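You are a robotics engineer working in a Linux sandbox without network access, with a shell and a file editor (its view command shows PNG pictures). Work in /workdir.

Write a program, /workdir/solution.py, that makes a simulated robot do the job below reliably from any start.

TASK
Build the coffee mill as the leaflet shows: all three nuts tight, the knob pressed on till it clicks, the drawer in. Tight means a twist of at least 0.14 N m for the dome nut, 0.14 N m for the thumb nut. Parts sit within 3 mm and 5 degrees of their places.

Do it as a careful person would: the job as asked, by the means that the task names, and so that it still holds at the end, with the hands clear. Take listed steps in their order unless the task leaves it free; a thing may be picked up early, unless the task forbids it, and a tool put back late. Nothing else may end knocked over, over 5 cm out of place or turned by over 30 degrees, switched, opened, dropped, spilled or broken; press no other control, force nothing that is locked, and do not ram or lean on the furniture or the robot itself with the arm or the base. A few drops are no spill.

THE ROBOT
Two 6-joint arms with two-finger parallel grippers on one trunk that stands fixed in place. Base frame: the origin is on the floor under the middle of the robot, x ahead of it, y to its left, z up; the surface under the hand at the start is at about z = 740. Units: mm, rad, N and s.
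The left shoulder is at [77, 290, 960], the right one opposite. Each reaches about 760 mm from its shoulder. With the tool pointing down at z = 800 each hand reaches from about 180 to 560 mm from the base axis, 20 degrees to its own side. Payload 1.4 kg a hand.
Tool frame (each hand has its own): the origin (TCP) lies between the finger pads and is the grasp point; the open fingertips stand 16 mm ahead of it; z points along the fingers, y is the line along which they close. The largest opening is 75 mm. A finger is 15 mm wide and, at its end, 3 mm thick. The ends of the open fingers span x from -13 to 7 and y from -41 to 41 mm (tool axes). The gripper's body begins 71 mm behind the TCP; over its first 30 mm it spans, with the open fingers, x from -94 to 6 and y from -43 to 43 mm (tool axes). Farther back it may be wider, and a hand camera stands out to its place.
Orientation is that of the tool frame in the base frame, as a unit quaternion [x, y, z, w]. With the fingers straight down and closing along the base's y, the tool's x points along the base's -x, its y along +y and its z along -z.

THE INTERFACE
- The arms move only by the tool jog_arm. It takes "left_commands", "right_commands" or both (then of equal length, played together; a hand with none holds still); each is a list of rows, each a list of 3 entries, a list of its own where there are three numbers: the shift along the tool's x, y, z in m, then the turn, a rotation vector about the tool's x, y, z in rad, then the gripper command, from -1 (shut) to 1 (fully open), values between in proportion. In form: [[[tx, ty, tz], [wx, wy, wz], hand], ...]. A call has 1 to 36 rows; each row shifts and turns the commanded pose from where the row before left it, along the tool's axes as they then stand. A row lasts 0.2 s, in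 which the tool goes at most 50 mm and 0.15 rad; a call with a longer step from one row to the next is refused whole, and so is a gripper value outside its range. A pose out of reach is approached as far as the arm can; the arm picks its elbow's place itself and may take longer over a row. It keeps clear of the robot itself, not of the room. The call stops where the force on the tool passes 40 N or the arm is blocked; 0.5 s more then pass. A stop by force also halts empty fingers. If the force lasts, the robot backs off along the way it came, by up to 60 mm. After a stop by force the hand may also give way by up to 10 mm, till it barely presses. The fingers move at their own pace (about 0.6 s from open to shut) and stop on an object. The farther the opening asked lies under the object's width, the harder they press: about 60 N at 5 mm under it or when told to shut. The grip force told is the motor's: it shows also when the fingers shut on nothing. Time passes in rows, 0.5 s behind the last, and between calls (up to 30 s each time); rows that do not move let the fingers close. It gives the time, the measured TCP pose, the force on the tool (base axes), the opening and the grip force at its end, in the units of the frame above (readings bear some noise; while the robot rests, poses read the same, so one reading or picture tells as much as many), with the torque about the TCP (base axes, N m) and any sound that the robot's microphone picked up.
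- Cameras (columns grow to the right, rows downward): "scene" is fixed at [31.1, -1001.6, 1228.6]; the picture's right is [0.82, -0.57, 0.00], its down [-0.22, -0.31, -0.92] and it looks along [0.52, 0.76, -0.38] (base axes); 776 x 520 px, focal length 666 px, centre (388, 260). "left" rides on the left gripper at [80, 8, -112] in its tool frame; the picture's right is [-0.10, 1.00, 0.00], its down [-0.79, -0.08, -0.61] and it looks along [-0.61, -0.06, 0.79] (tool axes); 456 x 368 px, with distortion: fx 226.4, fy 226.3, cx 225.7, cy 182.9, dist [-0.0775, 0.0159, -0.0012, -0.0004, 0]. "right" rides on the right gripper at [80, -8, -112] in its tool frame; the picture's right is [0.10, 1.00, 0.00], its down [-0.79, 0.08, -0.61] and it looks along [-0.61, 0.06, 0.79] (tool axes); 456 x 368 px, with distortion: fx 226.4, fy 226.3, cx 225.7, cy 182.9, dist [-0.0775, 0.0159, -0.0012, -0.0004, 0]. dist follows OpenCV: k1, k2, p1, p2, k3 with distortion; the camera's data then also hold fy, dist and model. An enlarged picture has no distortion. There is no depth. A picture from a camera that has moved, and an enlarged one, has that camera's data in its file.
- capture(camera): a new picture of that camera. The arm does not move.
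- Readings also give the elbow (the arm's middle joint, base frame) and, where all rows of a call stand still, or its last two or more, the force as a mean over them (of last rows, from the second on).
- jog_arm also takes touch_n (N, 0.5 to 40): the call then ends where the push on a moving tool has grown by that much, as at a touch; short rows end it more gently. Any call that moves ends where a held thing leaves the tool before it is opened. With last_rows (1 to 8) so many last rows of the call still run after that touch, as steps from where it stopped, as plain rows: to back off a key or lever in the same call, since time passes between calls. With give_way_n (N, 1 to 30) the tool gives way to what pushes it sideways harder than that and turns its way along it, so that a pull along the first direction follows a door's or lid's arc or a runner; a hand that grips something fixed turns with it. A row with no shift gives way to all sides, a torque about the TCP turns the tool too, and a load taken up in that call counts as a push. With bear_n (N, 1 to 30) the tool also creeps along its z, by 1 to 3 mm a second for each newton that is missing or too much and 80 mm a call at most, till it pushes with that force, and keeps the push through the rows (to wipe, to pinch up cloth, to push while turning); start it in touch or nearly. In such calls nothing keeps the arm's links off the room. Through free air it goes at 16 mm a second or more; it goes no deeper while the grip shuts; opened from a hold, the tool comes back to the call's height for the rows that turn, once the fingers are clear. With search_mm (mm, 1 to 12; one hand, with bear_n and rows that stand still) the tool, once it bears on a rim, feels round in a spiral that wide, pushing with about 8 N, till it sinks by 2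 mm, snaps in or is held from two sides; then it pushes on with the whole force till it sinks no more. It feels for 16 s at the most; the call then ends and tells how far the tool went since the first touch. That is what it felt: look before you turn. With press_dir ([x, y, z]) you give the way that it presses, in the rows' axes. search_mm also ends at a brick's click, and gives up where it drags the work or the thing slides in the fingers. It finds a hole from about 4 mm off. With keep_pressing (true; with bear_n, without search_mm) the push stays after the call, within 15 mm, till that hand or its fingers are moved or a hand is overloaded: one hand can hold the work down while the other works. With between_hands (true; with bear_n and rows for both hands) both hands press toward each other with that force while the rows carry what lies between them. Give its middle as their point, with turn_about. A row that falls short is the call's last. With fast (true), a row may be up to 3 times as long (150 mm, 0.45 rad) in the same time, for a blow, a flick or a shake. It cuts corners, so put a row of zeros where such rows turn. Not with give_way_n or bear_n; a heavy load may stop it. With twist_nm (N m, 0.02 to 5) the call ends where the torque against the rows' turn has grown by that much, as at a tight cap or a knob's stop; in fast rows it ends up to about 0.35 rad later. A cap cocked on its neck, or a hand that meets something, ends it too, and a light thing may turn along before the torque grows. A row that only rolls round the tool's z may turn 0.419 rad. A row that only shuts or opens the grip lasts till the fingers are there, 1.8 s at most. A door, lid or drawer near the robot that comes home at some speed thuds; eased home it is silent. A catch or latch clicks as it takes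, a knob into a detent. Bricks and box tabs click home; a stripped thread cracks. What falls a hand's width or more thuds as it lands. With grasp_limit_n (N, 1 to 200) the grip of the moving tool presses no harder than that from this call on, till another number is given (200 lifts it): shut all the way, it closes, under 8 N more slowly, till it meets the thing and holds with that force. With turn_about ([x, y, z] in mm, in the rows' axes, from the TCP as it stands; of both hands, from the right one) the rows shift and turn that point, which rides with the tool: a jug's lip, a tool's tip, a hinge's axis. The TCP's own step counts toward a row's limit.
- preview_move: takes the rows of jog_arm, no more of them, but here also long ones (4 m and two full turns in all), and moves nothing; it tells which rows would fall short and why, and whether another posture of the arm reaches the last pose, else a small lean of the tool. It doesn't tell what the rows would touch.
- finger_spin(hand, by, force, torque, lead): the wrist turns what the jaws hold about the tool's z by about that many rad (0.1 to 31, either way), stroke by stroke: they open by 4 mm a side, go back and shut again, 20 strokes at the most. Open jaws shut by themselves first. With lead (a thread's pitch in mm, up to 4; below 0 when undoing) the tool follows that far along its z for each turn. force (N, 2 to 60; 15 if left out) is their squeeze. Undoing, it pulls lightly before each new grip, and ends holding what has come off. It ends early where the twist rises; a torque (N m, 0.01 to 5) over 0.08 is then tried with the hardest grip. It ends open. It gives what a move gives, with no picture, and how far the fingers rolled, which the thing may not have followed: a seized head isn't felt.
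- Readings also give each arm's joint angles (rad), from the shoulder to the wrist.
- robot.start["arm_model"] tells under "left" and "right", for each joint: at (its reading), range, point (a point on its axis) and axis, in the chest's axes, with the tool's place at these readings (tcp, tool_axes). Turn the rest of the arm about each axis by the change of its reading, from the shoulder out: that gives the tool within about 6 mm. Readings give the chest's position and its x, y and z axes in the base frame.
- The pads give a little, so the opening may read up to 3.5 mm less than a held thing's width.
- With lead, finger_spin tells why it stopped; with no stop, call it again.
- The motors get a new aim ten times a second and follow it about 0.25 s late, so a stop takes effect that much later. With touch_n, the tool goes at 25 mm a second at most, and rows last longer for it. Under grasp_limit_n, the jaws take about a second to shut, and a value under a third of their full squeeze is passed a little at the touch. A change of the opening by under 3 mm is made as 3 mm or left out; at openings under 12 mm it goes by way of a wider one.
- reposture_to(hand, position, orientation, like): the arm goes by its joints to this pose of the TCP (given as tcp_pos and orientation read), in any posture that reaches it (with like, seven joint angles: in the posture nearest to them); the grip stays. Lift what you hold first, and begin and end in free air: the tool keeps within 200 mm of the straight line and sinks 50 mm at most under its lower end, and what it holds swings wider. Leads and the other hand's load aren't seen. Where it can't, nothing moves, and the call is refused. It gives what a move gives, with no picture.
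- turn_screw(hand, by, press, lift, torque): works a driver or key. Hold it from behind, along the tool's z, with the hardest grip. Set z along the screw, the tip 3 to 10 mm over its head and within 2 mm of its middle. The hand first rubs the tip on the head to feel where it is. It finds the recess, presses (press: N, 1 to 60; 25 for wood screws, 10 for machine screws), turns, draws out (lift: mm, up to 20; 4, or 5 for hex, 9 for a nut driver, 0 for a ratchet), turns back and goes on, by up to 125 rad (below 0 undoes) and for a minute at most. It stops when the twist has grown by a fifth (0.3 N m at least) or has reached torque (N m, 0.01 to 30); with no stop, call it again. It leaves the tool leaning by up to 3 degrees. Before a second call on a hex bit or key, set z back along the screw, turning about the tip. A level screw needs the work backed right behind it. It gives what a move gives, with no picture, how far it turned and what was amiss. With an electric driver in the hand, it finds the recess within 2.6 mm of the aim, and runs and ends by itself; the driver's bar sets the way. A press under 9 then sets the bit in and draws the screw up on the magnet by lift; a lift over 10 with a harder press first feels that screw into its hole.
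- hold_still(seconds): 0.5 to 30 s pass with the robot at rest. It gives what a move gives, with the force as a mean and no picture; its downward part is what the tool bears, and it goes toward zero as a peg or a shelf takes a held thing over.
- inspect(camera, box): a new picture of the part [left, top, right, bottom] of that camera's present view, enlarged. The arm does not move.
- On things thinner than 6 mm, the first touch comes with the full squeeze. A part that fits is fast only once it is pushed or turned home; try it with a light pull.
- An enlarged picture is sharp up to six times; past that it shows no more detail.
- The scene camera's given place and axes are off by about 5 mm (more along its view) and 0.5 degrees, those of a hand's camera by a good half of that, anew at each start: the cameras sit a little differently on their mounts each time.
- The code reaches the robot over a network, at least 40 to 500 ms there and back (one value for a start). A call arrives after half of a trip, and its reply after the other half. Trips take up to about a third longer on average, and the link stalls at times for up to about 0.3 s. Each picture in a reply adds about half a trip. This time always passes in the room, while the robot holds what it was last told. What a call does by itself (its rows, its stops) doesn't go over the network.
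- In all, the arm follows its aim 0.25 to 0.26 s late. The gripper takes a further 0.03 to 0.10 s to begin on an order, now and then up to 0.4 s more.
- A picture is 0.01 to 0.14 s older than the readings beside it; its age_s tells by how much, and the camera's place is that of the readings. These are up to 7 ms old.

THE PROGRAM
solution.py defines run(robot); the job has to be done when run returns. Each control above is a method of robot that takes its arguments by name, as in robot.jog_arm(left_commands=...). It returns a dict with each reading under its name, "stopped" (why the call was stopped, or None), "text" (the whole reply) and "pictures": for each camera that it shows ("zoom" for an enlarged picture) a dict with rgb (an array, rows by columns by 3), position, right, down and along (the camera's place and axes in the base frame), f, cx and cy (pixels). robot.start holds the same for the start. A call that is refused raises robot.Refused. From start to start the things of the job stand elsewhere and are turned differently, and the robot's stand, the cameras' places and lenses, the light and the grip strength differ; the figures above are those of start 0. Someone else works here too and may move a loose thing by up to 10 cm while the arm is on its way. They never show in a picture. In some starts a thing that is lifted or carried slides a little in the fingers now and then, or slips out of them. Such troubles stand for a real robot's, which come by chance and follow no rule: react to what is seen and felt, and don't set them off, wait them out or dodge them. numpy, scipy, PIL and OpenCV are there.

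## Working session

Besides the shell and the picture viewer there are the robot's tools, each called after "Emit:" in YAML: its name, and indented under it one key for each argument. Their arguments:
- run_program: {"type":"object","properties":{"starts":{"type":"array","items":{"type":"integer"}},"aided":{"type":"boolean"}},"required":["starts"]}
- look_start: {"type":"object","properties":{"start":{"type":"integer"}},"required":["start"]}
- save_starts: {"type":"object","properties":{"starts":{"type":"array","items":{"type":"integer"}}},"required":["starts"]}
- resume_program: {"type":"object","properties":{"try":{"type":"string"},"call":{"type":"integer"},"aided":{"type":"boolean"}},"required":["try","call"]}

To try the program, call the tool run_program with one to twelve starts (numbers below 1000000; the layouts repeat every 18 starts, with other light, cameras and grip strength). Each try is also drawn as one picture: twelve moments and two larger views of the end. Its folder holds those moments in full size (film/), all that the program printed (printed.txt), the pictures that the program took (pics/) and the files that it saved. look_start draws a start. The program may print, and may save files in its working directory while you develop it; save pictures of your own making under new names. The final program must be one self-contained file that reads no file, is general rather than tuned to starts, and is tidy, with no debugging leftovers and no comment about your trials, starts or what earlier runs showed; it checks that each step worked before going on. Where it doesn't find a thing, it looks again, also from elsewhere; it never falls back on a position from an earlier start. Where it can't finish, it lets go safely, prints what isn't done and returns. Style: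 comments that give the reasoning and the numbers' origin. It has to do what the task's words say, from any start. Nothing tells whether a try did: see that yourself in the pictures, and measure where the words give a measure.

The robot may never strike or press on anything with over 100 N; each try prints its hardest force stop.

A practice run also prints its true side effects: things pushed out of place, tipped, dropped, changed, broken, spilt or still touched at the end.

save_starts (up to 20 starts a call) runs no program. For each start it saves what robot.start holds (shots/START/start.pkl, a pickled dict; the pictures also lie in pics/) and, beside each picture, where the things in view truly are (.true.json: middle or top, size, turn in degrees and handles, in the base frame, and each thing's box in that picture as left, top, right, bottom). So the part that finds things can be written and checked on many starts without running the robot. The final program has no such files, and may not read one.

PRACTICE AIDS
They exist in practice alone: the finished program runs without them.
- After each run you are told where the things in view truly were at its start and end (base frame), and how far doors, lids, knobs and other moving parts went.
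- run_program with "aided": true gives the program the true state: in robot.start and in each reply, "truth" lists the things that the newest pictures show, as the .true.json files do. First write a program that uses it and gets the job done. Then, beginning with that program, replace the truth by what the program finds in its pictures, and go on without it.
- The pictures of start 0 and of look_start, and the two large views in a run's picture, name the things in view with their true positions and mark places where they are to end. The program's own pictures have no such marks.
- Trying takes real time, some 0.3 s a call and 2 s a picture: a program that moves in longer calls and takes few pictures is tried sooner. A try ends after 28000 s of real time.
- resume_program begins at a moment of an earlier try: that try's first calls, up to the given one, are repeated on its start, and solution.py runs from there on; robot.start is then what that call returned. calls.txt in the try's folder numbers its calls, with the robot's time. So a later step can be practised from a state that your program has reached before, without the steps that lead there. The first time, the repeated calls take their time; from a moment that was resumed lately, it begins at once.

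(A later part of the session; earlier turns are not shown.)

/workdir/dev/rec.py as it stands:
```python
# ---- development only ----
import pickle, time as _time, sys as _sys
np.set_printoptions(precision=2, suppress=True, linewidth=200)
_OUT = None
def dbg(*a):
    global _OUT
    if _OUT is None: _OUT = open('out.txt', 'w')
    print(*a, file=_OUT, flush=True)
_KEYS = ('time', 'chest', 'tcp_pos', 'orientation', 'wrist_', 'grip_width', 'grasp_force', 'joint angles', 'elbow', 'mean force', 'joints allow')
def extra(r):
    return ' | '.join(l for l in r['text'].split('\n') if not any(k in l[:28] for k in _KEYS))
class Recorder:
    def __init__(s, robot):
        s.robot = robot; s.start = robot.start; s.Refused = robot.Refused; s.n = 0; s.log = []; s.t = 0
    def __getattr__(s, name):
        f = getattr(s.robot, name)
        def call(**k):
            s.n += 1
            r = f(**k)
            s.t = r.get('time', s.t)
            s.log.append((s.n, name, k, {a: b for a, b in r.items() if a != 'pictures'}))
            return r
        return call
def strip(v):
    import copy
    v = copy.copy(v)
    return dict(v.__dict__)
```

```bash
cd /workdir && ls && wc -l src/*.py && cat dev/b.sh && cat dev/e8.py && cat dev/common.py && cat dev/session.py | head -150
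```

```text
cases
dev
pics
runs
shots
solution.py
src
start0
v
   121 src/10_geometry.py
   220 src/20_camera.py
   195 src/25_shapes.py
    83 src/26_parts.py
   423 src/30_arm.py
   137 src/40_eyes.py
   242 src/50_plan.py
   219 src/55_find.py
   468 src/60_hands.py
    30 src/68_seats.py
    99 src/70_job.py
   186 src/72_mill.py
   170 src/74_nuts.py
   232 src/76_top.py
    51 src/80_run.py
  2876 total
cd /workdir; python dev/build.py dev/rec.py dev/session.py dev/common.py dev/$1.py && python -m pyflakes solution.py 2>/dev/null | head; python -c "import solution"
LAST = None
def _note(self, kind, *a):
    t = f'[{self.robot.n} {self.robot.t:.0f}s]'
    if kind == 'refit':
        th, T, borne, views, bl = a; dbg(t, 'refit', th.name, round(borne, 2), diff(th.T, T), 'at', show(T), 'snap', _SN[0] + 1)
        for v in views: snap(v, [(th.shape, T)], th.name, blockers=bl)
    elif kind == 'closer':
        th, sc, T, v = a; dbg(t, 'closer', th.name, round(sc, 2), show(T), 'snap', _SN[0] + 1); snap(v, [(th.shape, T)], 'closer ' + th.name)
    elif kind == 'trouble':
        import traceback; e = _sys.exc_info(); tb = traceback.extract_tb(e[2])
        dbg(t, '!! TROUBLE', e[1], '@', '>'.join(f.name for f in tb[1:]), '|', *[extra(x.reply)[:150] for x in self.arms[:1]])
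    elif kind == 'stock':
        tr = [x for e in self.robot.log[-60:] for x in truth_things(e[3].get('truth') or [])]; out = []
        for n, T in zip(a[::2], a[1::2]):
            o = [norm(x.middle - apply(T, SHAPES[n].middle)) for x in tr if x.name == n] if T is not None else None
            out.append(f'{n} MISSING' if T is None else f'{n} off {min(o):.0f}' if o and min(o) > 10 else '')
        dbg(t, 'stock', *filter(None, out))
    elif kind == 'plan':
        th, np_, nd, direct, way = a
        dbg(t, 'plan', th.name, np_, nd, 'direct' if direct else 'relay', way and (round(way[0], 2), way[1].side, (GRASPS[th.name] + ROUGH.get(th.name, [])).index(way[2]), show(way[3]), '->', show(way[4])), 'cpu', round(_time.process_time()))
    elif a and isinstance(a[0], Arm): dbg(t, kind, a[0].side, diff(a[1], a[0].T), 'F', a[0].force, 'w', a[0].width, extra(a[0].reply)[:200], *a[2:])
    else: dbg(t, kind, *[show(x) if np.shape(x) == (4, 4) else x for x in a])
Hands.note = _note
def run(robot):
    import traceback
    robot = Recorder(robot); got = resumed(robot)
    try:
        job, label = got or (Job(robot), None)
        steps = job.steps(); names = [None] + [n for n, _ in steps]
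        for n, f in steps[names.index(label):]:
            if not job.attempt(f): dbg('!! GAVE UP', n); break
            checkpoint(job, n)
            if n == LAST: break
        job.retire(); dbg('== end', robot.t)
    except Exception: dbg('!! CRASH', traceback.format_exc())
    finally:
        pickle.dump(robot.log, open('log.pkl', 'wb')); pickle.dump(robot.start, open('start.pkl', 'wb'))
# ---- development only: checkpoints ----
import types, io, glob, os
_mod = types.ModuleType('millmod'); _mod.__dict__.update(globals()); _sys.modules['millmod'] = _mod
for _k, _v in list(globals().items()):
    if isinstance(_v, type) and _v.__module__ in (globals().get('__name__'), 'builtins') and _k[0] != '_' and _v.__qualname__ == _k and _k not in dir(__import__('builtins')):
        _v.__module__ = 'millmod'
class _P(pickle.Pickler):
    def persistent_id(s, o):
        if isinstance(o, Recorder): return ('robot',)
        if isinstance(o, Shape):
            for k, v in SHAPES.items():
                if v is o: return ('shape', k)
        return None
def loads_state(f, robot=None):
    class U(pickle.Unpickler):
        def persistent_load(s, p): return robot if p[0] == 'robot' else SHAPES[p[1]]
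    return U(open(f, 'rb')).load()
def checkpoint(job, label):
    r = job.robot; r.hold_still(seconds=0.5)
    _P(open(f'ck_{r.n:04d}_{label.replace(" ", "_")}.pkl', 'wb')).dump((job, r.n, r.t))
    dbg(f'== checkpoint {label}: call {r.n} t={r.t} cpu={_time.process_time():.0f}')
def resumed(robot):
    """the checkpoint whose readings match this start, if it is a resumed try"""
    if robot.start['time'] < 1: return None
    me = os.path.basename(os.getcwd()).split('start')[-1]
    for f in sorted(glob.glob(f'/workdir/runs/*_start{me}/ck_*.pkl'), reverse=True):
        idx = open(os.path.dirname(f) + '/out.txt').read()
        n = int(os.path.basename(f)[3:7])
        ts = [float(l.split('t=')[1].split()[0]) for l in idx.split('\n') if l.startswith('== checkpoint') and f'call {n} ' in l]
        if ts and -0.06 < robot.start['time'] - ts[0] < (0.06 if '_start' in f and int(f.split('/')[-2][:3]) > 14 else 1.5):
            job, robot.n, robot.t = loads_state(f, robot); dbg('resumed from', f); return job, os.path.basename(f)[8:-4].replace('_', ' ')
    raise RuntimeError(f'no checkpoint for {robot.start["time"]}')
_SN = [0]
def snap(view, items, label, scale=2, blockers=()):
    im = cv2.resize((255 * (view.rgb / 255.) ** 0.8).astype(np.uint8), None, fx=scale, fy=scale, interpolation=cv2.INTER_CUBIC)
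    for sh, T in items:
        p, _ = sh.outline(T, view, blockers, count=250)
        if len(p) == 0: continue
        for x, y in np.rint((view.project(apply(T, p)) + 0.5) * scale - 0.5).astype(int): im[max(y - 1, 0):y + 1, max(x - 1, 0):x + 1] = (0, 255, 0)
    _SN[0] += 1; os.makedirs('snaps', exist_ok=True)
    cv2.imwrite(f'snaps/{_SN[0]:03d}_{label.replace(" ", "_")}.jpg', im[..., ::-1])
def show(T): return np.r_[T[:3, 3], np.degrees([yaw_of(T), tilt_of(T)])]
def diff(A, B): return change_between(A, B) * [1, 1, 1, 57.3, 57.3, 57.3]
TRUTH_NAMES = {'mill box': 'box', 'burr spindle': 'spindle', 'ring burr': 'ring burr', 'mill hopper': 'hopper', 'hopper lid': 'lid', 'spacer sleeve': 'sleeve', 'grind setting ring': 'setting ring', 'mill crank': 'crank', 'grounds drawer': 'drawer', 'thumb nut': 'thumb nut', 'dome nut': 'dome nut', 'crank knob': 'knob'}
def truth_things(truth):
    out = []
    for t in truth:
        n = TRUTH_NAMES.get(t['name'])
        if n is None or 'centre' not in t or any(o.name == n and norm(o.middle - t['centre']) < 3 for o in out): continue
        R = rot(EZ * np.radians(t['yaw'])) @ rot(EX * np.radians(t['tilt']))
        out.append(Thing(n, pose(np.array(t['centre']) - R @ SHAPES[n].middle, R)))
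    return out
```

```bash
cd /workdir && cat dev/rec.py && cat dev/build.py && cat dev/names.py
```

```text
# ---- development only ----
import pickle, time as _time, sys as _sys
np.set_printoptions(precision=2, suppress=True, linewidth=200)
_OUT = None
def dbg(*a):
    global _OUT
    if _OUT is None: _OUT = open('out.txt', 'w')
    print(*a, file=_OUT, flush=True)
_KEYS = ('time', 'chest', 'tcp_pos', 'orientation', 'wrist_', 'grip_width', 'grasp_force', 'joint angles', 'elbow', 'mean force', 'joints allow')
def extra(r):
    return ' | '.join(l for l in r['text'].split('\n') if not any(k in l[:28] for k in _KEYS))
class Recorder:
    def __init__(s, robot):
        s.robot = robot; s.start = robot.start; s.Refused = robot.Refused; s.n = 0; s.log = []; s.t = 0
    def __getattr__(s, name):
        f = getattr(s.robot, name)
        def call(**k):
            s.n += 1
            r = f(**k)
            s.t = r.get('time', s.t)
            s.log.append((s.n, name, k, {a: b for a, b in r.items() if a != 'pictures'}))
            return r
        return call
def strip(v):
    import copy
    v = copy.copy(v)
    return dict(v.__dict__)
"""build.py [dev files...]: concatenate src into solution.py (+ dev additions) and dev/mill.py"""
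import glob,sys
core=''.join(open(f).read() for f in sorted(glob.glob('/workdir/src/*.py')))
open('/workdir/dev/mill.py','w').write(core)
open('/workdir/solution.py','w').write(core+''.join('\n\n'+open(f).read() for f in sys.argv[1:]))
"""Undefined globals, unknown attributes and unused names in a built file."""
import ast, builtins, symtable, sys, re
src = open(sys.argv[1]).read()
top = symtable.symtable(src, 'x', 'exec')
defined = {s.get_name() for s in top.get_symbols() if s.is_assigned() or s.is_imported() or s.is_namespace()}
used = set()
def walk(t):
    for s in t.get_symbols():
        if s.is_referenced() and (s.is_global() or t is top):
            used.add(s.get_name())
            if s.get_name() not in defined and not hasattr(builtins, s.get_name()): print('undefined', s.get_name(), 'in', t.get_name())
        if t is not top and s.is_local() and not s.is_referenced() and s.get_name() not in ('_', 'self', '.0') and t.get_type() == 'function' and not any(s.get_name() in [x.get_name() for x in c.get_symbols()] for c in t.get_children()):
            print('unused local', s.get_name(), 'in', t.get_name())
    for c in t.get_children(): walk(c)
walk(top)
print('unused globals', sorted(defined - used))
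tree = ast.parse(src)
attrs_set = {n.attr for n in ast.walk(tree) if isinstance(n, ast.Attribute) and isinstance(n.ctx, ast.Store)}
members = set()
for c in ast.walk(tree):
    if isinstance(c, ast.ClassDef):
        for n in c.body:
            if isinstance(n, ast.FunctionDef): members.add(n.name)
            if isinstance(n, ast.Assign): members |= {x.id for t in n.targets for x in ast.walk(t) if isinstance(x, ast.Name)}
loads = {n.attr for n in ast.walk(tree) if isinstance(n, ast.Attribute) and isinstance(n.ctx, ast.Load)}
import numpy as np, cv2
from scipy.spatial.transform import Rotation
known = set(dir(np)) | set(dir(np.ndarray)) | set(dir(cv2)) | set(dir(list)) | set(dir(dict)) | set(dir(str)) | set(dir(set)) | set(dir(np.linalg)) | set(dir(Rotation))
print('unknown attrs', sorted(loads - attrs_set - members - known))
print('unused members', sorted(m for m in (members | attrs_set) - loads if not m.startswith('__')))
```

```bash
cd /workdir && cat src/10_geometry.py src/20_camera.py src/25_shapes.py
```

```text
from functools import cached_property, lru_cache
from itertools import combinations, groupby, product

import cv2
import numpy as np
from scipy.linalg import block_diag
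from scipy.optimize import linear_sum_assignment
from scipy.spatial import ConvexHull
from scipy.spatial.transform import Rotation

TABLE = 740.0                       # height of the table top, from the task
EX, EY, EZ = np.eye(3)


class Trouble(Exception):
    """A step did not work out."""


# ---------------------------------------------------------------------------------------------
# Geometry. Poses are 4 x 4 matrices in mm; a small change of pose is (shift, rotation vector).
# ---------------------------------------------------------------------------------------------

def first(entry):
    return entry[0]


def rot(vector):
    return cv2.Rodrigues(np.asarray(vector, float))[0]


def rotvec(R):
    sine = np.array([R[2, 1] - R[1, 2], R[0, 2] - R[2, 0], R[1, 0] - R[0, 1]]) / 2
    size, cosine = norm(sine), (np.trace(R) - 1) / 2
    if cosine < -0.9:               # the sine says little about the axis near half a turn
        return Rotation.from_matrix(R).as_rotvec()
    return sine * (np.arctan2(size, cosine) / size) if size > 1e-9 else sine


def norm(v):
    return np.linalg.norm(v, axis=-1)


def unit(v):
    return v / np.maximum(norm(v), 1e-9)[..., None]


def wrap(angle, period=2 * np.pi):
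    return (angle + period / 2) % period - period / 2


def clockwise(start, end, back=0.5):
    """The turn from one heading to another, as a nut is tightened, or up to so far back."""
    return (start - end + back) % (2 * np.pi) - back


def pose(place=(0, 0, 0), R=np.eye(3)):
    T = np.eye(4)
    T[:3, :3], T[:3, 3] = R, place
    return T


def upright(x, y, z=TABLE, yaw=0.0):
    return pose((x, y, z), rot(EZ * yaw))


def inv(T):
    return pose(-T[:3, 3] @ T[:3, :3], T[:3, :3].T)


def apply(T, points):
    return np.asarray(points, float) @ T[:3, :3].T + T[:3, 3]


def shifted(T, shift):
    return pose(T[:3, 3] + shift, T[:3, :3])


def nudged(T, change):
    """T after a shift and a turn about its own origin, both in the outer axes."""
    return pose(T[:3, 3] + change[:3], rot(change[3:]) @ T[:3, :3])


def change_between(A, B):
    return np.r_[B[:3, 3] - A[:3, 3], rotvec(B[:3, :3] @ A[:3, :3].T)]


def yaw_of(T):
    return np.arctan2(T[1, 0], T[0, 0])


def tilt_of(T):
    return np.arccos(np.clip(T[2, 2], -1, 1))


def heading(angle):
    return np.array([np.cos(angle), np.sin(angle), 0.0])


def hand_axes(yaw, lean=0.0):
    """Fingers down, leaning out towards the heading yaw, with the camera behind them."""
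    return rot(EZ * yaw) @ rot(-EY * lean) @ np.diag([-1.0, 1.0, -1.0])


def lever(axes, pivots, point):
    """Change of a pose at the point (6 x n) for a unit turn about each of the axes."""
    return np.vstack([np.cross(axes, point - pivots).T, np.transpose(axes)])


def gently(count):
    """The parts of a way that so many steps reach, with a gentle start and end."""
    speeds = np.minimum(np.minimum(np.arange(count), np.arange(count)[::-1]) * 0.4 + 0.3, 1)
    return np.cumsum(speeds) / speeds.sum()


def slopes(function, steps):
    """Value and Jacobian of a function of a small change, by finite differences."""
    value = function(np.zeros(len(steps)))
    return value, np.stack([(function(d) - value) / d.sum() for d in np.diag(steps)], -1)


POSE_STEPS = np.array([1e-2] * 3 + [1e-4] * 3)


# ---------------------------------------------------------------------------------------------
# Pictures, and the table's grain as the frame of reference
# ---------------------------------------------------------------------------------------------

class View:
    """A picture and the pose T of the camera that took it."""

    def __init__(self, picture):
        self.rgb = np.ascontiguousarray(picture["rgb"], np.uint8)
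        self.size = np.array(self.rgb.shape[1::-1])
        axes = np.array([picture["right"], picture["down"], picture["along"]]).T
        self.given = pose(picture["position"], Rotation.from_matrix(axes).as_matrix())
        self.T = self.given
        self.f = np.array([picture["f"], picture.get("fy", picture["f"])])
        self.centre = np.array([picture["cx"], picture["cy"]]) - 0.5    # pixel centres at 0, 1, ...
        self.dist = picture.get("dist")
        self.blind = np.zeros(self.rgb.shape[:2], bool)                 # covered by the hand

    @property
    def eye(self):
        return self.T[:3, 3]

    def project(self, points, T=None):
        T = self.T if T is None else T
        local = (points - T[:3, 3]) @ T[:3, :3]
        flat = np.clip(local[..., :2] / np.maximum(local[..., 2:], 1e-3), -1.7, 1.7)
        if self.dist is not None:
            k1, k2, p1, p2, k3 = self.dist
            x, y = flat[..., 0], flat[..., 1]
            r2 = x * x + y * y
            gain = 1 + r2 * (k1 + r2 * (k2 + r2 * k3)) + 2 * (p1 * y + p2 * x)
            flat = np.stack([x * gain + p2 * r2, y * gain + p1 * r2], -1)
        return flat * self.f + self.centre

    def rays(self, pixels, T=None):
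        flat = (np.asarray(pixels, float) - self.centre) / self.f
        if self.dist is not None:
            flat = cv2.undistortPoints(flat.reshape(-1, 1, 2), np.eye(3),
                                       np.array(self.dist, float)).reshape(flat.shape)
        T = self.T if T is None else T
        return np.concatenate([flat, np.ones_like(flat[..., :1])], -1) @ T[:3, :3].T

    def on_level(self, pixels, z=TABLE, T=None):
        T = self.T if T is None else T
        rays = self.rays(pixels, T)
        return T[:3, 3] + rays * (z - T[2, 3]) / np.minimum(rays[..., 2:], -1e-3)

    def shows(self, pixels, margin=2):
        inside = np.all((pixels >= margin) & (pixels <= self.size - 1 - margin), -1)
        index = np.clip(pixels, 0, self.size - 1).astype(int)
        return inside & ~self.blind[index[..., 1], index[..., 0]]

    def cover(self, shape, T, margin=1):
        """Make the picture blind where a shape stands in it, and for so many pixels round that."""
        covered = shape.draw(np.zeros(self.blind.shape, np.uint8), T, self)
        self.blind = self.blind | (cv2.dilate(covered, np.ones((2 * margin + 1,) * 2, np.uint8)) > 0)

    def scale_at(self, point):
        """Pixels per mm."""
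        return self.f[0] / max((point - self.eye) @ self.T[:3, 2], 1.0)

    @lru_cache(maxsize=9)
    def blurred(self, sigma):
        return cv2.GaussianBlur(self.rgb.astype(np.float32), (0, 0), sigma)

    @lru_cache(maxsize=12)
    def edge_field(self, shrink):
        """At each pixel of the shrunk picture, its slope's direction as a doubled angle; the
        length is near 1 on a clear edge, and near 0 in the table's grain."""
        small = cv2.resize(self.rgb, None, fx=shrink, fy=shrink, interpolation=cv2.INTER_AREA)
        light = np.log(cv2.GaussianBlur(small.astype(np.float32), (0, 0), 0.7) + 15)
        x, y = (cv2.Sobel(light, -1, *order) / 4 for order in ((1, 0), (0, 1)))
        field = np.dstack([(x * x - y * y).mean(-1), (2 * x * y).mean(-1)])
        return field / ((x * x + y * y).mean(-1, keepdims=True) + 0.1 ** 2)


def sample(image, pixels):
    """Bilinear lookup at an array of pixels (..., 2)."""
    flat = np.asarray(pixels, np.float32).reshape(-1, 2)
    count = len(flat)
    flat = np.resize(flat, (count // 1024 + 1, 1024, 2))      # remap wants a map under 32768 wide
    values = cv2.remap(image, flat, None, cv2.INTER_LINEAR, borderMode=cv2.BORDER_REPLICATE)
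    return values.reshape(-1, *image.shape[2:])[:count].reshape(*np.shape(pixels)[:-1],
                                                                *image.shape[2:])


class TableMap:
    """The speckled table top seen from above.

    The arm's readings are off by degrees, but a hand picture laid onto this map gives its camera's
    true pose to a fraction of a millimetre, since some hundred patches of grain match."""

    CELL = 1.5                      # mm; the speckles are 5 to 10 mm across
    CORNER = np.array([120.0, -750.0])
    SHAPE = (600, 1000)             # a little more than both arms can reach
    PATCH = 14                      # half a patch, in cells

    def __init__(self):
        self.grain = np.zeros(self.SHAPE, np.float32)
        self.edges = None           # lines round the table top
        self.coarse = self.points(np.moveaxis(np.mgrid[:self.SHAPE[0]:5, :self.SHAPE[1]:5], 0, -1))

    def points(self, cells):
        return np.insert(self.CORNER + np.asarray(cells) * self.CELL, 2, TABLE, axis=-1)

    def cells(self, points):
        index = np.rint((np.asarray(points)[..., :2] - self.CORNER) / self.CELL).astype(int)
        index = np.clip(index, 0, np.array(self.SHAPE) - 1)
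        return index[..., 0], index[..., 1]

    def spread(self, coarse):
        return cv2.warpAffine(coarse.astype(np.float32), np.array([[5.0, 0, 0], [0, 5.0, 0]]),
                              self.SHAPE[::-1], borderMode=cv2.BORDER_REPLICATE)

    def lay(self, view):
        """The picture as it falls on the table's plane, and how many pixels a cell gets."""
        pixels = self.spread(view.project(self.coarse))
        seen = cv2.remap((~view.blind).astype(np.uint8), pixels, None, cv2.INTER_NEAREST)
        # Along the line of sight the picture is foreshortened, and that limits its worth.
        finest = view.f[0] * self.CELL * (view.eye[2] - TABLE) / norm(self.coarse - view.eye) ** 2
        return cv2.remap(view.blurred(0.6), pixels, None, cv2.INTER_LINEAR), seen * self.spread(finest)

    def grain_of(self, view):
        """Speckles of the grey, not too dark areas, brought to an even contrast; and their worth."""
        image, worth = self.lay(view)
        red, green, blue = cv2.split(cv2.GaussianBlur(image, (0, 0), 1.5))
        high = np.maximum(np.maximum(red, green), blue)
        low = np.minimum(np.minimum(red, green), blue)
        grey = (worth > 0.3) & (high - low < 0.25 * high) & (high > 45)
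        grey = cv2.erode(grey.astype(np.float32), np.ones((5, 5), np.uint8))

        def mean(values, sigma):
            return (cv2.GaussianBlur(values * grey, (0, 0), sigma)
                    / (cv2.GaussianBlur(grey, (0, 0), sigma) + 1e-4))

        light = np.log(cv2.cvtColor(image, cv2.COLOR_RGB2GRAY) + 5)
        detail = mean(light, 1.0) - mean(light, 4.0)
        detail /= np.sqrt(mean(detail ** 2, 8.0)) + 0.004
        return np.clip(detail, -2, 2) * grey, np.minimum(worth, 1.2) * grey

    def blend(self, views):
        """The views' common grain, with the finer views counting for more; and its weight."""
        total, weight = 0, 1e-3
        for grain, worth in map(self.grain_of, views):
            total, weight = total + grain * worth ** 2, weight + worth ** 2
        return total / weight, weight

    def survey(self, views):
        """Take the grain from views of known pose. The table is where they agree on it."""
        self.grain, weight = self.blend(views)
        agreed = np.zeros(self.SHAPE, bool)
        for view in views:
            if view.dist is not None:       # the scene camera's tiles would only agree with themselves
                grain, worth = self.grain_of(view)
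                other = (self.grain * weight - grain * worth ** 2) / (weight - worth ** 2)
                both, own, others = (cv2.GaussianBlur(a * b, (0, 0), 5) for a, b in
                                     ((grain, other), (grain, grain), (other, other)))
                agreed |= (both > 0.65 * np.sqrt((own + 0.05) * (others + 0.05))) & (np.abs(grain * other) > 1e-6) & (weight - worth ** 2 > 0.01)
        agreed = cv2.morphologyEx(agreed.astype(np.uint8), cv2.MORPH_OPEN, np.ones((9, 9), np.uint8))
        _, labels, stats, _ = cv2.connectedComponentsWithStats(agreed)
        cells = np.argwhere(labels == 1 + np.argmax(stats[1:, cv2.CC_STAT_AREA]))
        self.edges = ConvexHull(self.points(cells)[:, :2]).equations

    def inside(self, points):
        """How far points lie inside the table's edge. The outline found is up to 20 mm too wide."""
        return -(points[..., :2] @ self.edges[:, :2].T + self.edges[:, 2]).max(-1) - 15

    def match(self, grain, other, search):
        """Places in one grain, and the same places in the other, up to search mm away."""
        half, search = self.PATCH, int(search / self.CELL) + 1
        span = half + search
        filled = cv2.blur(((grain != 0) & (other != 0)).astype(np.float32), (2 * half, 2 * half))
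        spots, shifts = [], []
        for i, j in np.argwhere(filled[span:-span:half, span:-span:half] > 0.8) * half + span:
            scores = cv2.matchTemplate(other[i - span:i + span, j - span:j + span],
                                       grain[i - half:i + half, j - half:j + half],
                                       cv2.TM_CCOEFF_NORMED)
            _, best, _, (b, a) = cv2.minMaxLoc(scores)
            if best > 0.55 and 0 < a < 2 * search and 0 < b < 2 * search:
                low, high = scores[[a - 1, a], [b, b - 1]], scores[[a + 1, a], [b, b + 1]]
                fine = (low - high) / (2 * (low + high - 2 * best) - 1e-9)  # a parabola's peak
                # Along a straight edge, such as a floor board's, the match is undecided.
                if scores[max(a - 4, 0):a + 5:8, max(b - 4, 0):b + 5:4].max() < best - 0.15:
                    spots.append([i - 0.5, j - 0.5])
                    shifts.append(np.array([a, b]) + fine - search)
        spots = np.reshape(spots, (-1, 2))
        return self.points(spots), self.points(spots + np.reshape(shifts, (-1, 2)))

    def locate(self, view, doubt):
        """Move the camera, now off by up to doubt mm on the table, to its true pose.

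        Gives the pose's covariance, or None (and leaves the pose) if too little table matches."""
        guess = view.T
        prior = np.diag(1 / np.square([doubt / 2] * 3 + [doubt / 400] * 3))
        search = doubt
        for _ in range(4):
            seeming, points = self.match(self.grain_of(view)[0], self.grain, search)
            if len(points) < 12:
                break
            pixels, before = view.project(seeming), view.project(points)
            for tolerance in (search / 2, search / 4, 1.0, 0.5, 0.3, 0.3):
                miss, J = slopes(lambda d: view.project(points, nudged(view.T, d)) - pixels,
                                 POSE_STEPS)
                H, pull = normal_equations(miss, J, tolerance)
                view.T = nudged(view.T, -np.linalg.solve(
                    H + prior, pull + prior @ change_between(guess, view.T)))
            if np.sum(norm(miss) < 0.7) >= 15 and np.median(norm(pixels - before)) < 3:
                return np.linalg.inv(H + prior)
            search = max(search / 3, 5)
        view.T = guess
        return None


def normal_equations(miss, J, tolerance):
    """For matches that miss by so many pixels; those beyond the tolerance count less and less."""
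    # Overlapping patches share their noise: count each as good to 0.3 px only.
    weight = 1 / (1 + (norm(miss) / tolerance) ** 2) ** 2 / 0.3 ** 2
    return np.einsum("n,nai,naj->ij", weight, J, J), np.einsum("n,nai,na->i", weight, J, miss)


# ---------------------------------------------------------------------------------------------
# Shapes, and fitting them to pictures
# ---------------------------------------------------------------------------------------------

def circle(radius, z, at=(0, 0)):
    angles = np.linspace(0, 2 * np.pi, 41 if radius > 5 else 21)
    return np.c_[at[0] + radius * np.cos(angles), at[1] + radius * np.sin(angles), 0 * angles + z]


def turned(*profile, at=(0, 0)):
    """Corners of a round body from the (radius, height) pairs of its profile."""
    return np.vstack([circle(radius, z, at)[1:] for radius, z in profile])


def rod(radius, low, high, at=(0, 0)):
    return turned((radius, low), (radius, high), at=at)


def block(xs, ys, zs):
    """Corners of a box; a single number stands for the span from minus to plus that much."""
    spans = [span if np.ndim(span) else (-span, span) for span in (xs, ys, zs)]
    return np.stack(np.meshgrid(*spans), -1).reshape(-1, 3).astype(float)


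def rectangle(xs, ys, zs):
    """The closed outline of a box that is flat along one axis, given there as [position]."""
    return block(xs, ys, zs)[[0, 1, 3, 2, 0]]


def thinned(points, cell=3.0):
    return points[np.unique(np.floor(points / cell), axis=0, return_index=True)[1]]


class Shape:
    """A union of convex solids, each given by its paint and corners, with lines on the surface."""

    def __init__(self, *solids, lines=()):
        self.paints = [paint for paint, _ in solids]
        self.solids = [corners for _, corners in solids]
        self.corners = np.vstack(self.solids)
        self.middle = (self.corners.min(0) + self.corners.max(0)) / 2
        self.radius = norm(self.corners - self.middle).max()
        planes, ends, sides = [], [], []
        for corners in self.solids:
            hull = ConvexHull(corners)
            planes.append(np.unique(hull.equations.round(4), axis=0))
            face, opposite = np.nonzero(hull.neighbors > np.arange(len(hull.neighbors))[:, None])
            ends.append(corners[hull.simplices[face[:, None], (opposite[:, None] + [1, 2]) % 3]])
            sides.append(hull.equations[np.c_[face, hull.neighbors[face, opposite]], :3])
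        for line in lines:
            ends.append(np.stack([line[:-1], line[1:]], 1))
            sides.append(0 * ends[-1])
        self.planes = np.vstack(planes).astype(np.float32)
        self.firsts = np.cumsum([0] + [len(p) for p in planes[:-1]])
        ends, sides = np.vstack(ends), np.vstack(sides)
        flatness = np.sum(sides[:, 0] * sides[:, 1], -1)
        real = flatness < 0.9999
        self.ends, self.sides, self.sharp = ends[real], sides[real], flatness[real] < 0.75
        self.knots = thinned(self.corners)

    @cached_property
    def wire(self):
        """Points along all edges."""
        return thinned(np.vstack([np.linspace(a, b, int(norm(b - a) / 2) + 2) for a, b in self.ends]))

    def heights(self, T, points):
        """Of the points over each face's plane."""
        local = apply(inv(T), points).astype(np.float32)
        return local @ self.planes[:, :3].T + self.planes[:, 3]

    def distance(self, T, points):
        """From each point to the surface; negative inside, and a little low near corners."""
        return np.maximum.reduceat(self.heights(T, points), self.firsts, -1).min(-1)

    def gap(self, T, other, where):
        """The room between this shape and another; only roughly where it is over 25 mm."""
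        apart = self.distance(T, apply(where, other.middle)) - other.radius
        if apart > 25:
            return apart
        return min(self.distance(T, apply(where, other.wire)).min(),
                   other.distance(where, apply(T, self.knots)).min())

    def hides(self, T, points, eye, skin=0.25):
        """Whether the line from each point to the eye runs deeper than skin through a solid."""
        near, far = self.heights(T, points) + skin, self.heights(T, eye) + skin
        crossing = near / np.where(near == far, 1e-6, near - far)
        enters = np.maximum.reduceat(np.where(near > far, crossing, 0), self.firsts, -1)
        leaves = np.minimum.reduceat(np.where(near <= far, crossing, 1), self.firsts, -1)
        return np.any(np.minimum(leaves, 1) > np.maximum(enters, 0), -1)

    def outline(self, T, view, blockers=(), count=400):
        """Evenly spread points on the visible edges, and the edges' directions, in own axes."""
        facing = np.einsum("nsi,ni->ns", self.sides, apply(inv(T), view.eye) - self.ends[:, 0]) >= 0
        ends = self.ends[(facing[:, 0] != facing[:, 1]) | (self.sharp & facing[:, 0])]
        pixels = view.project(apply(T, ends))
        lengths = np.minimum(norm(pixels[:, 1] - pixels[:, 0]), 1000) + 1e-6
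        run = np.cumsum(lengths)
        at = np.linspace(0, run[-1], int(min(run[-1] / 2, count)) + 2)[1:-1]
        edge = np.searchsorted(run, at)
        along = ends[edge, 1] - ends[edge, 0]
        points = ends[edge, 1] - along * ((run[edge] - at) / lengths[edge])[:, None]
        world = apply(T, points)
        seen = view.shows(view.project(world), 3)
        for shape, where, skin in [(self, T, 0.25)] + [(*blocker, -0.7) for blocker in blockers]:
            seen[seen] = ~shape.hides(where, world[seen], view.eye, skin)
        return points[seen], unit(along[seen])

    def draw(self, image, T, view, values=None):
        """Fill the solids into an image of the view, the far ones first."""
        solids = [apply(T, corners) for corners in self.solids]
        for k in np.argsort([-norm(corners.mean(0) - view.eye) for corners in solids]):
            hull = cv2.convexHull(np.rint(view.project(solids[k]) * 8).astype(np.int32))
            cv2.fillConvexPoly(image, hull, 1 if values is None else int(values[k]), shift=3)
        return image


def edges_near(view, pixels, normals, reach):
    """The offset along each normal of the likeliest edge within reach px, and its strength."""
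    step = max(reach / 8, 0.7)
    offsets = np.arange(-9, 10) * step
    light = np.log(sample(view.blurred(0.7 * 2 ** round(np.log2(step / 0.7))),
                          pixels[:, None] + offsets[:, None] * normals[:, None]) + 15)
    slope = norm(light[:, 2:] - light[:, :-2]) / np.sqrt(3)
    low, mid, high = slope[:, :-2], slope[:, 1:-1], slope[:, 2:]
    offsets = offsets[2:-2] + step * (low - high) / np.minimum(2 * (low + high - 2 * mid), -1e-6)
    strength = np.where((mid >= low) & (mid > high), mid ** 2 / (mid ** 2 + 0.08 ** 2), 0)
    best = np.argmax(np.sqrt(mid) * strength * np.exp(-1.5 * (offsets / reach) ** 2), 1)
    rows = np.arange(len(best))
    return np.clip(offsets[rows, best], -9 * step, 9 * step), strength[rows, best]


def fit(shape, T, views, freedom, reach, blockers=()):
    """Move a shape from T until its edges lie on those in the pictures, up to reach mm away.

    The columns of freedom are the changes of pose that are likely (one standard deviation).
    Gives the pose, and the share of the visible outline that the pictures bear out."""
    start, x = T, np.zeros(freedom.shape[1])
    middle = apply(T, shape.middle)
    scales = [view.scale_at(middle) for view in views]
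    rounds = int(np.log(max(reach * max(scales, default=0) / 2.5, 1)) / np.log(1.5)) + 3
    for k in range(rounds):
        if k % 3 == 0:
            outlines = [shape.outline(T, view, blockers) for view in views]
        H, pull, borne = np.eye(len(x)), -x, []
        for view, scale, (points, along) in zip(views, scales, outlines):
            if len(points) < 8:
                continue
            world = apply(T, points)
            pixels = view.project(world)
            normals = unit(view.project(world + 0.1 * along @ T[:3, :3].T) - pixels) @ QUARTER_TURN
            span = max(reach * scale / 1.5 ** k, 2.5)
            offsets, strength = edges_near(view, pixels, normals, span)
            push = np.stack([np.sum((view.project(world + 0.1 * e) - pixels) * normals, -1) / 0.1
                             for e in np.eye(3)], -1)
            J = np.c_[push, np.cross(world - T[:3, 3], push)] @ freedom
            weight, step = strength, np.zeros(len(x))
            for _ in range(4):      # neighbouring points err alike, so each counts for little
                gain = J.T * weight / (span / 2) ** 2
                step = np.linalg.solve(np.eye(len(x)) + gain @ J, gain @ offsets - x)
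                weight = strength / (1 + ((offsets - J @ step) / (span / 4)) ** 2)
            H, pull = H + gain @ J, pull + gain @ offsets
            borne.append(strength * (np.abs(offsets) < max(1.0, 0.4 * scale)))
        if not borne:
            return start, 0.0
        x = x + np.linalg.solve(H, pull)
        T = nudged(start, freedom @ x)
    return T, np.concatenate(borne).mean()


def agreement(shape, T, views, blockers=(), turnings=(0,), shifts=np.zeros((1, 3)), grain=1.2):
    """How well the pictures' edges run along a shape's outline: 1 if all do, 0 if by chance.

    It is given for each small turn about the vertical (rows) and each shift (columns)."""
    middle, total, count = apply(T, shape.middle), np.zeros((len(turnings), len(shifts))), 30
    for view in views:
        points, along = shape.outline(T, view, blockers, 150)
        if len(points) < 8:
            continue
        shrink = min(1 / (grain * view.scale_at(middle)), 1)
        field = view.edge_field(2 ** (round(2 * np.log2(shrink)) / 2))
        moves = view.project(middle + shifts) - view.project(middle)
        for row, angle in zip(total, turnings):
            S = pose(middle, rot(EZ * angle)) @ shifted(T, -middle)
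            pixels = view.project(apply(S, points))
            x, y = unit(view.project(apply(S, points + 0.1 * along)) - pixels).T
            pixels = pixels + moves[:, None]
            values = sample(field, (pixels + 0.5) * field.shape[1::-1] / view.size - 0.5)
            row += np.einsum("sp,spk,pk->s", view.shows(pixels), values, np.c_[y * y - x * x, -2 * x * y])
        count += len(points)
    return total / count


QUARTER_TURN = np.array([[0.0, 1.0], [-1.0, 0.0]])
```

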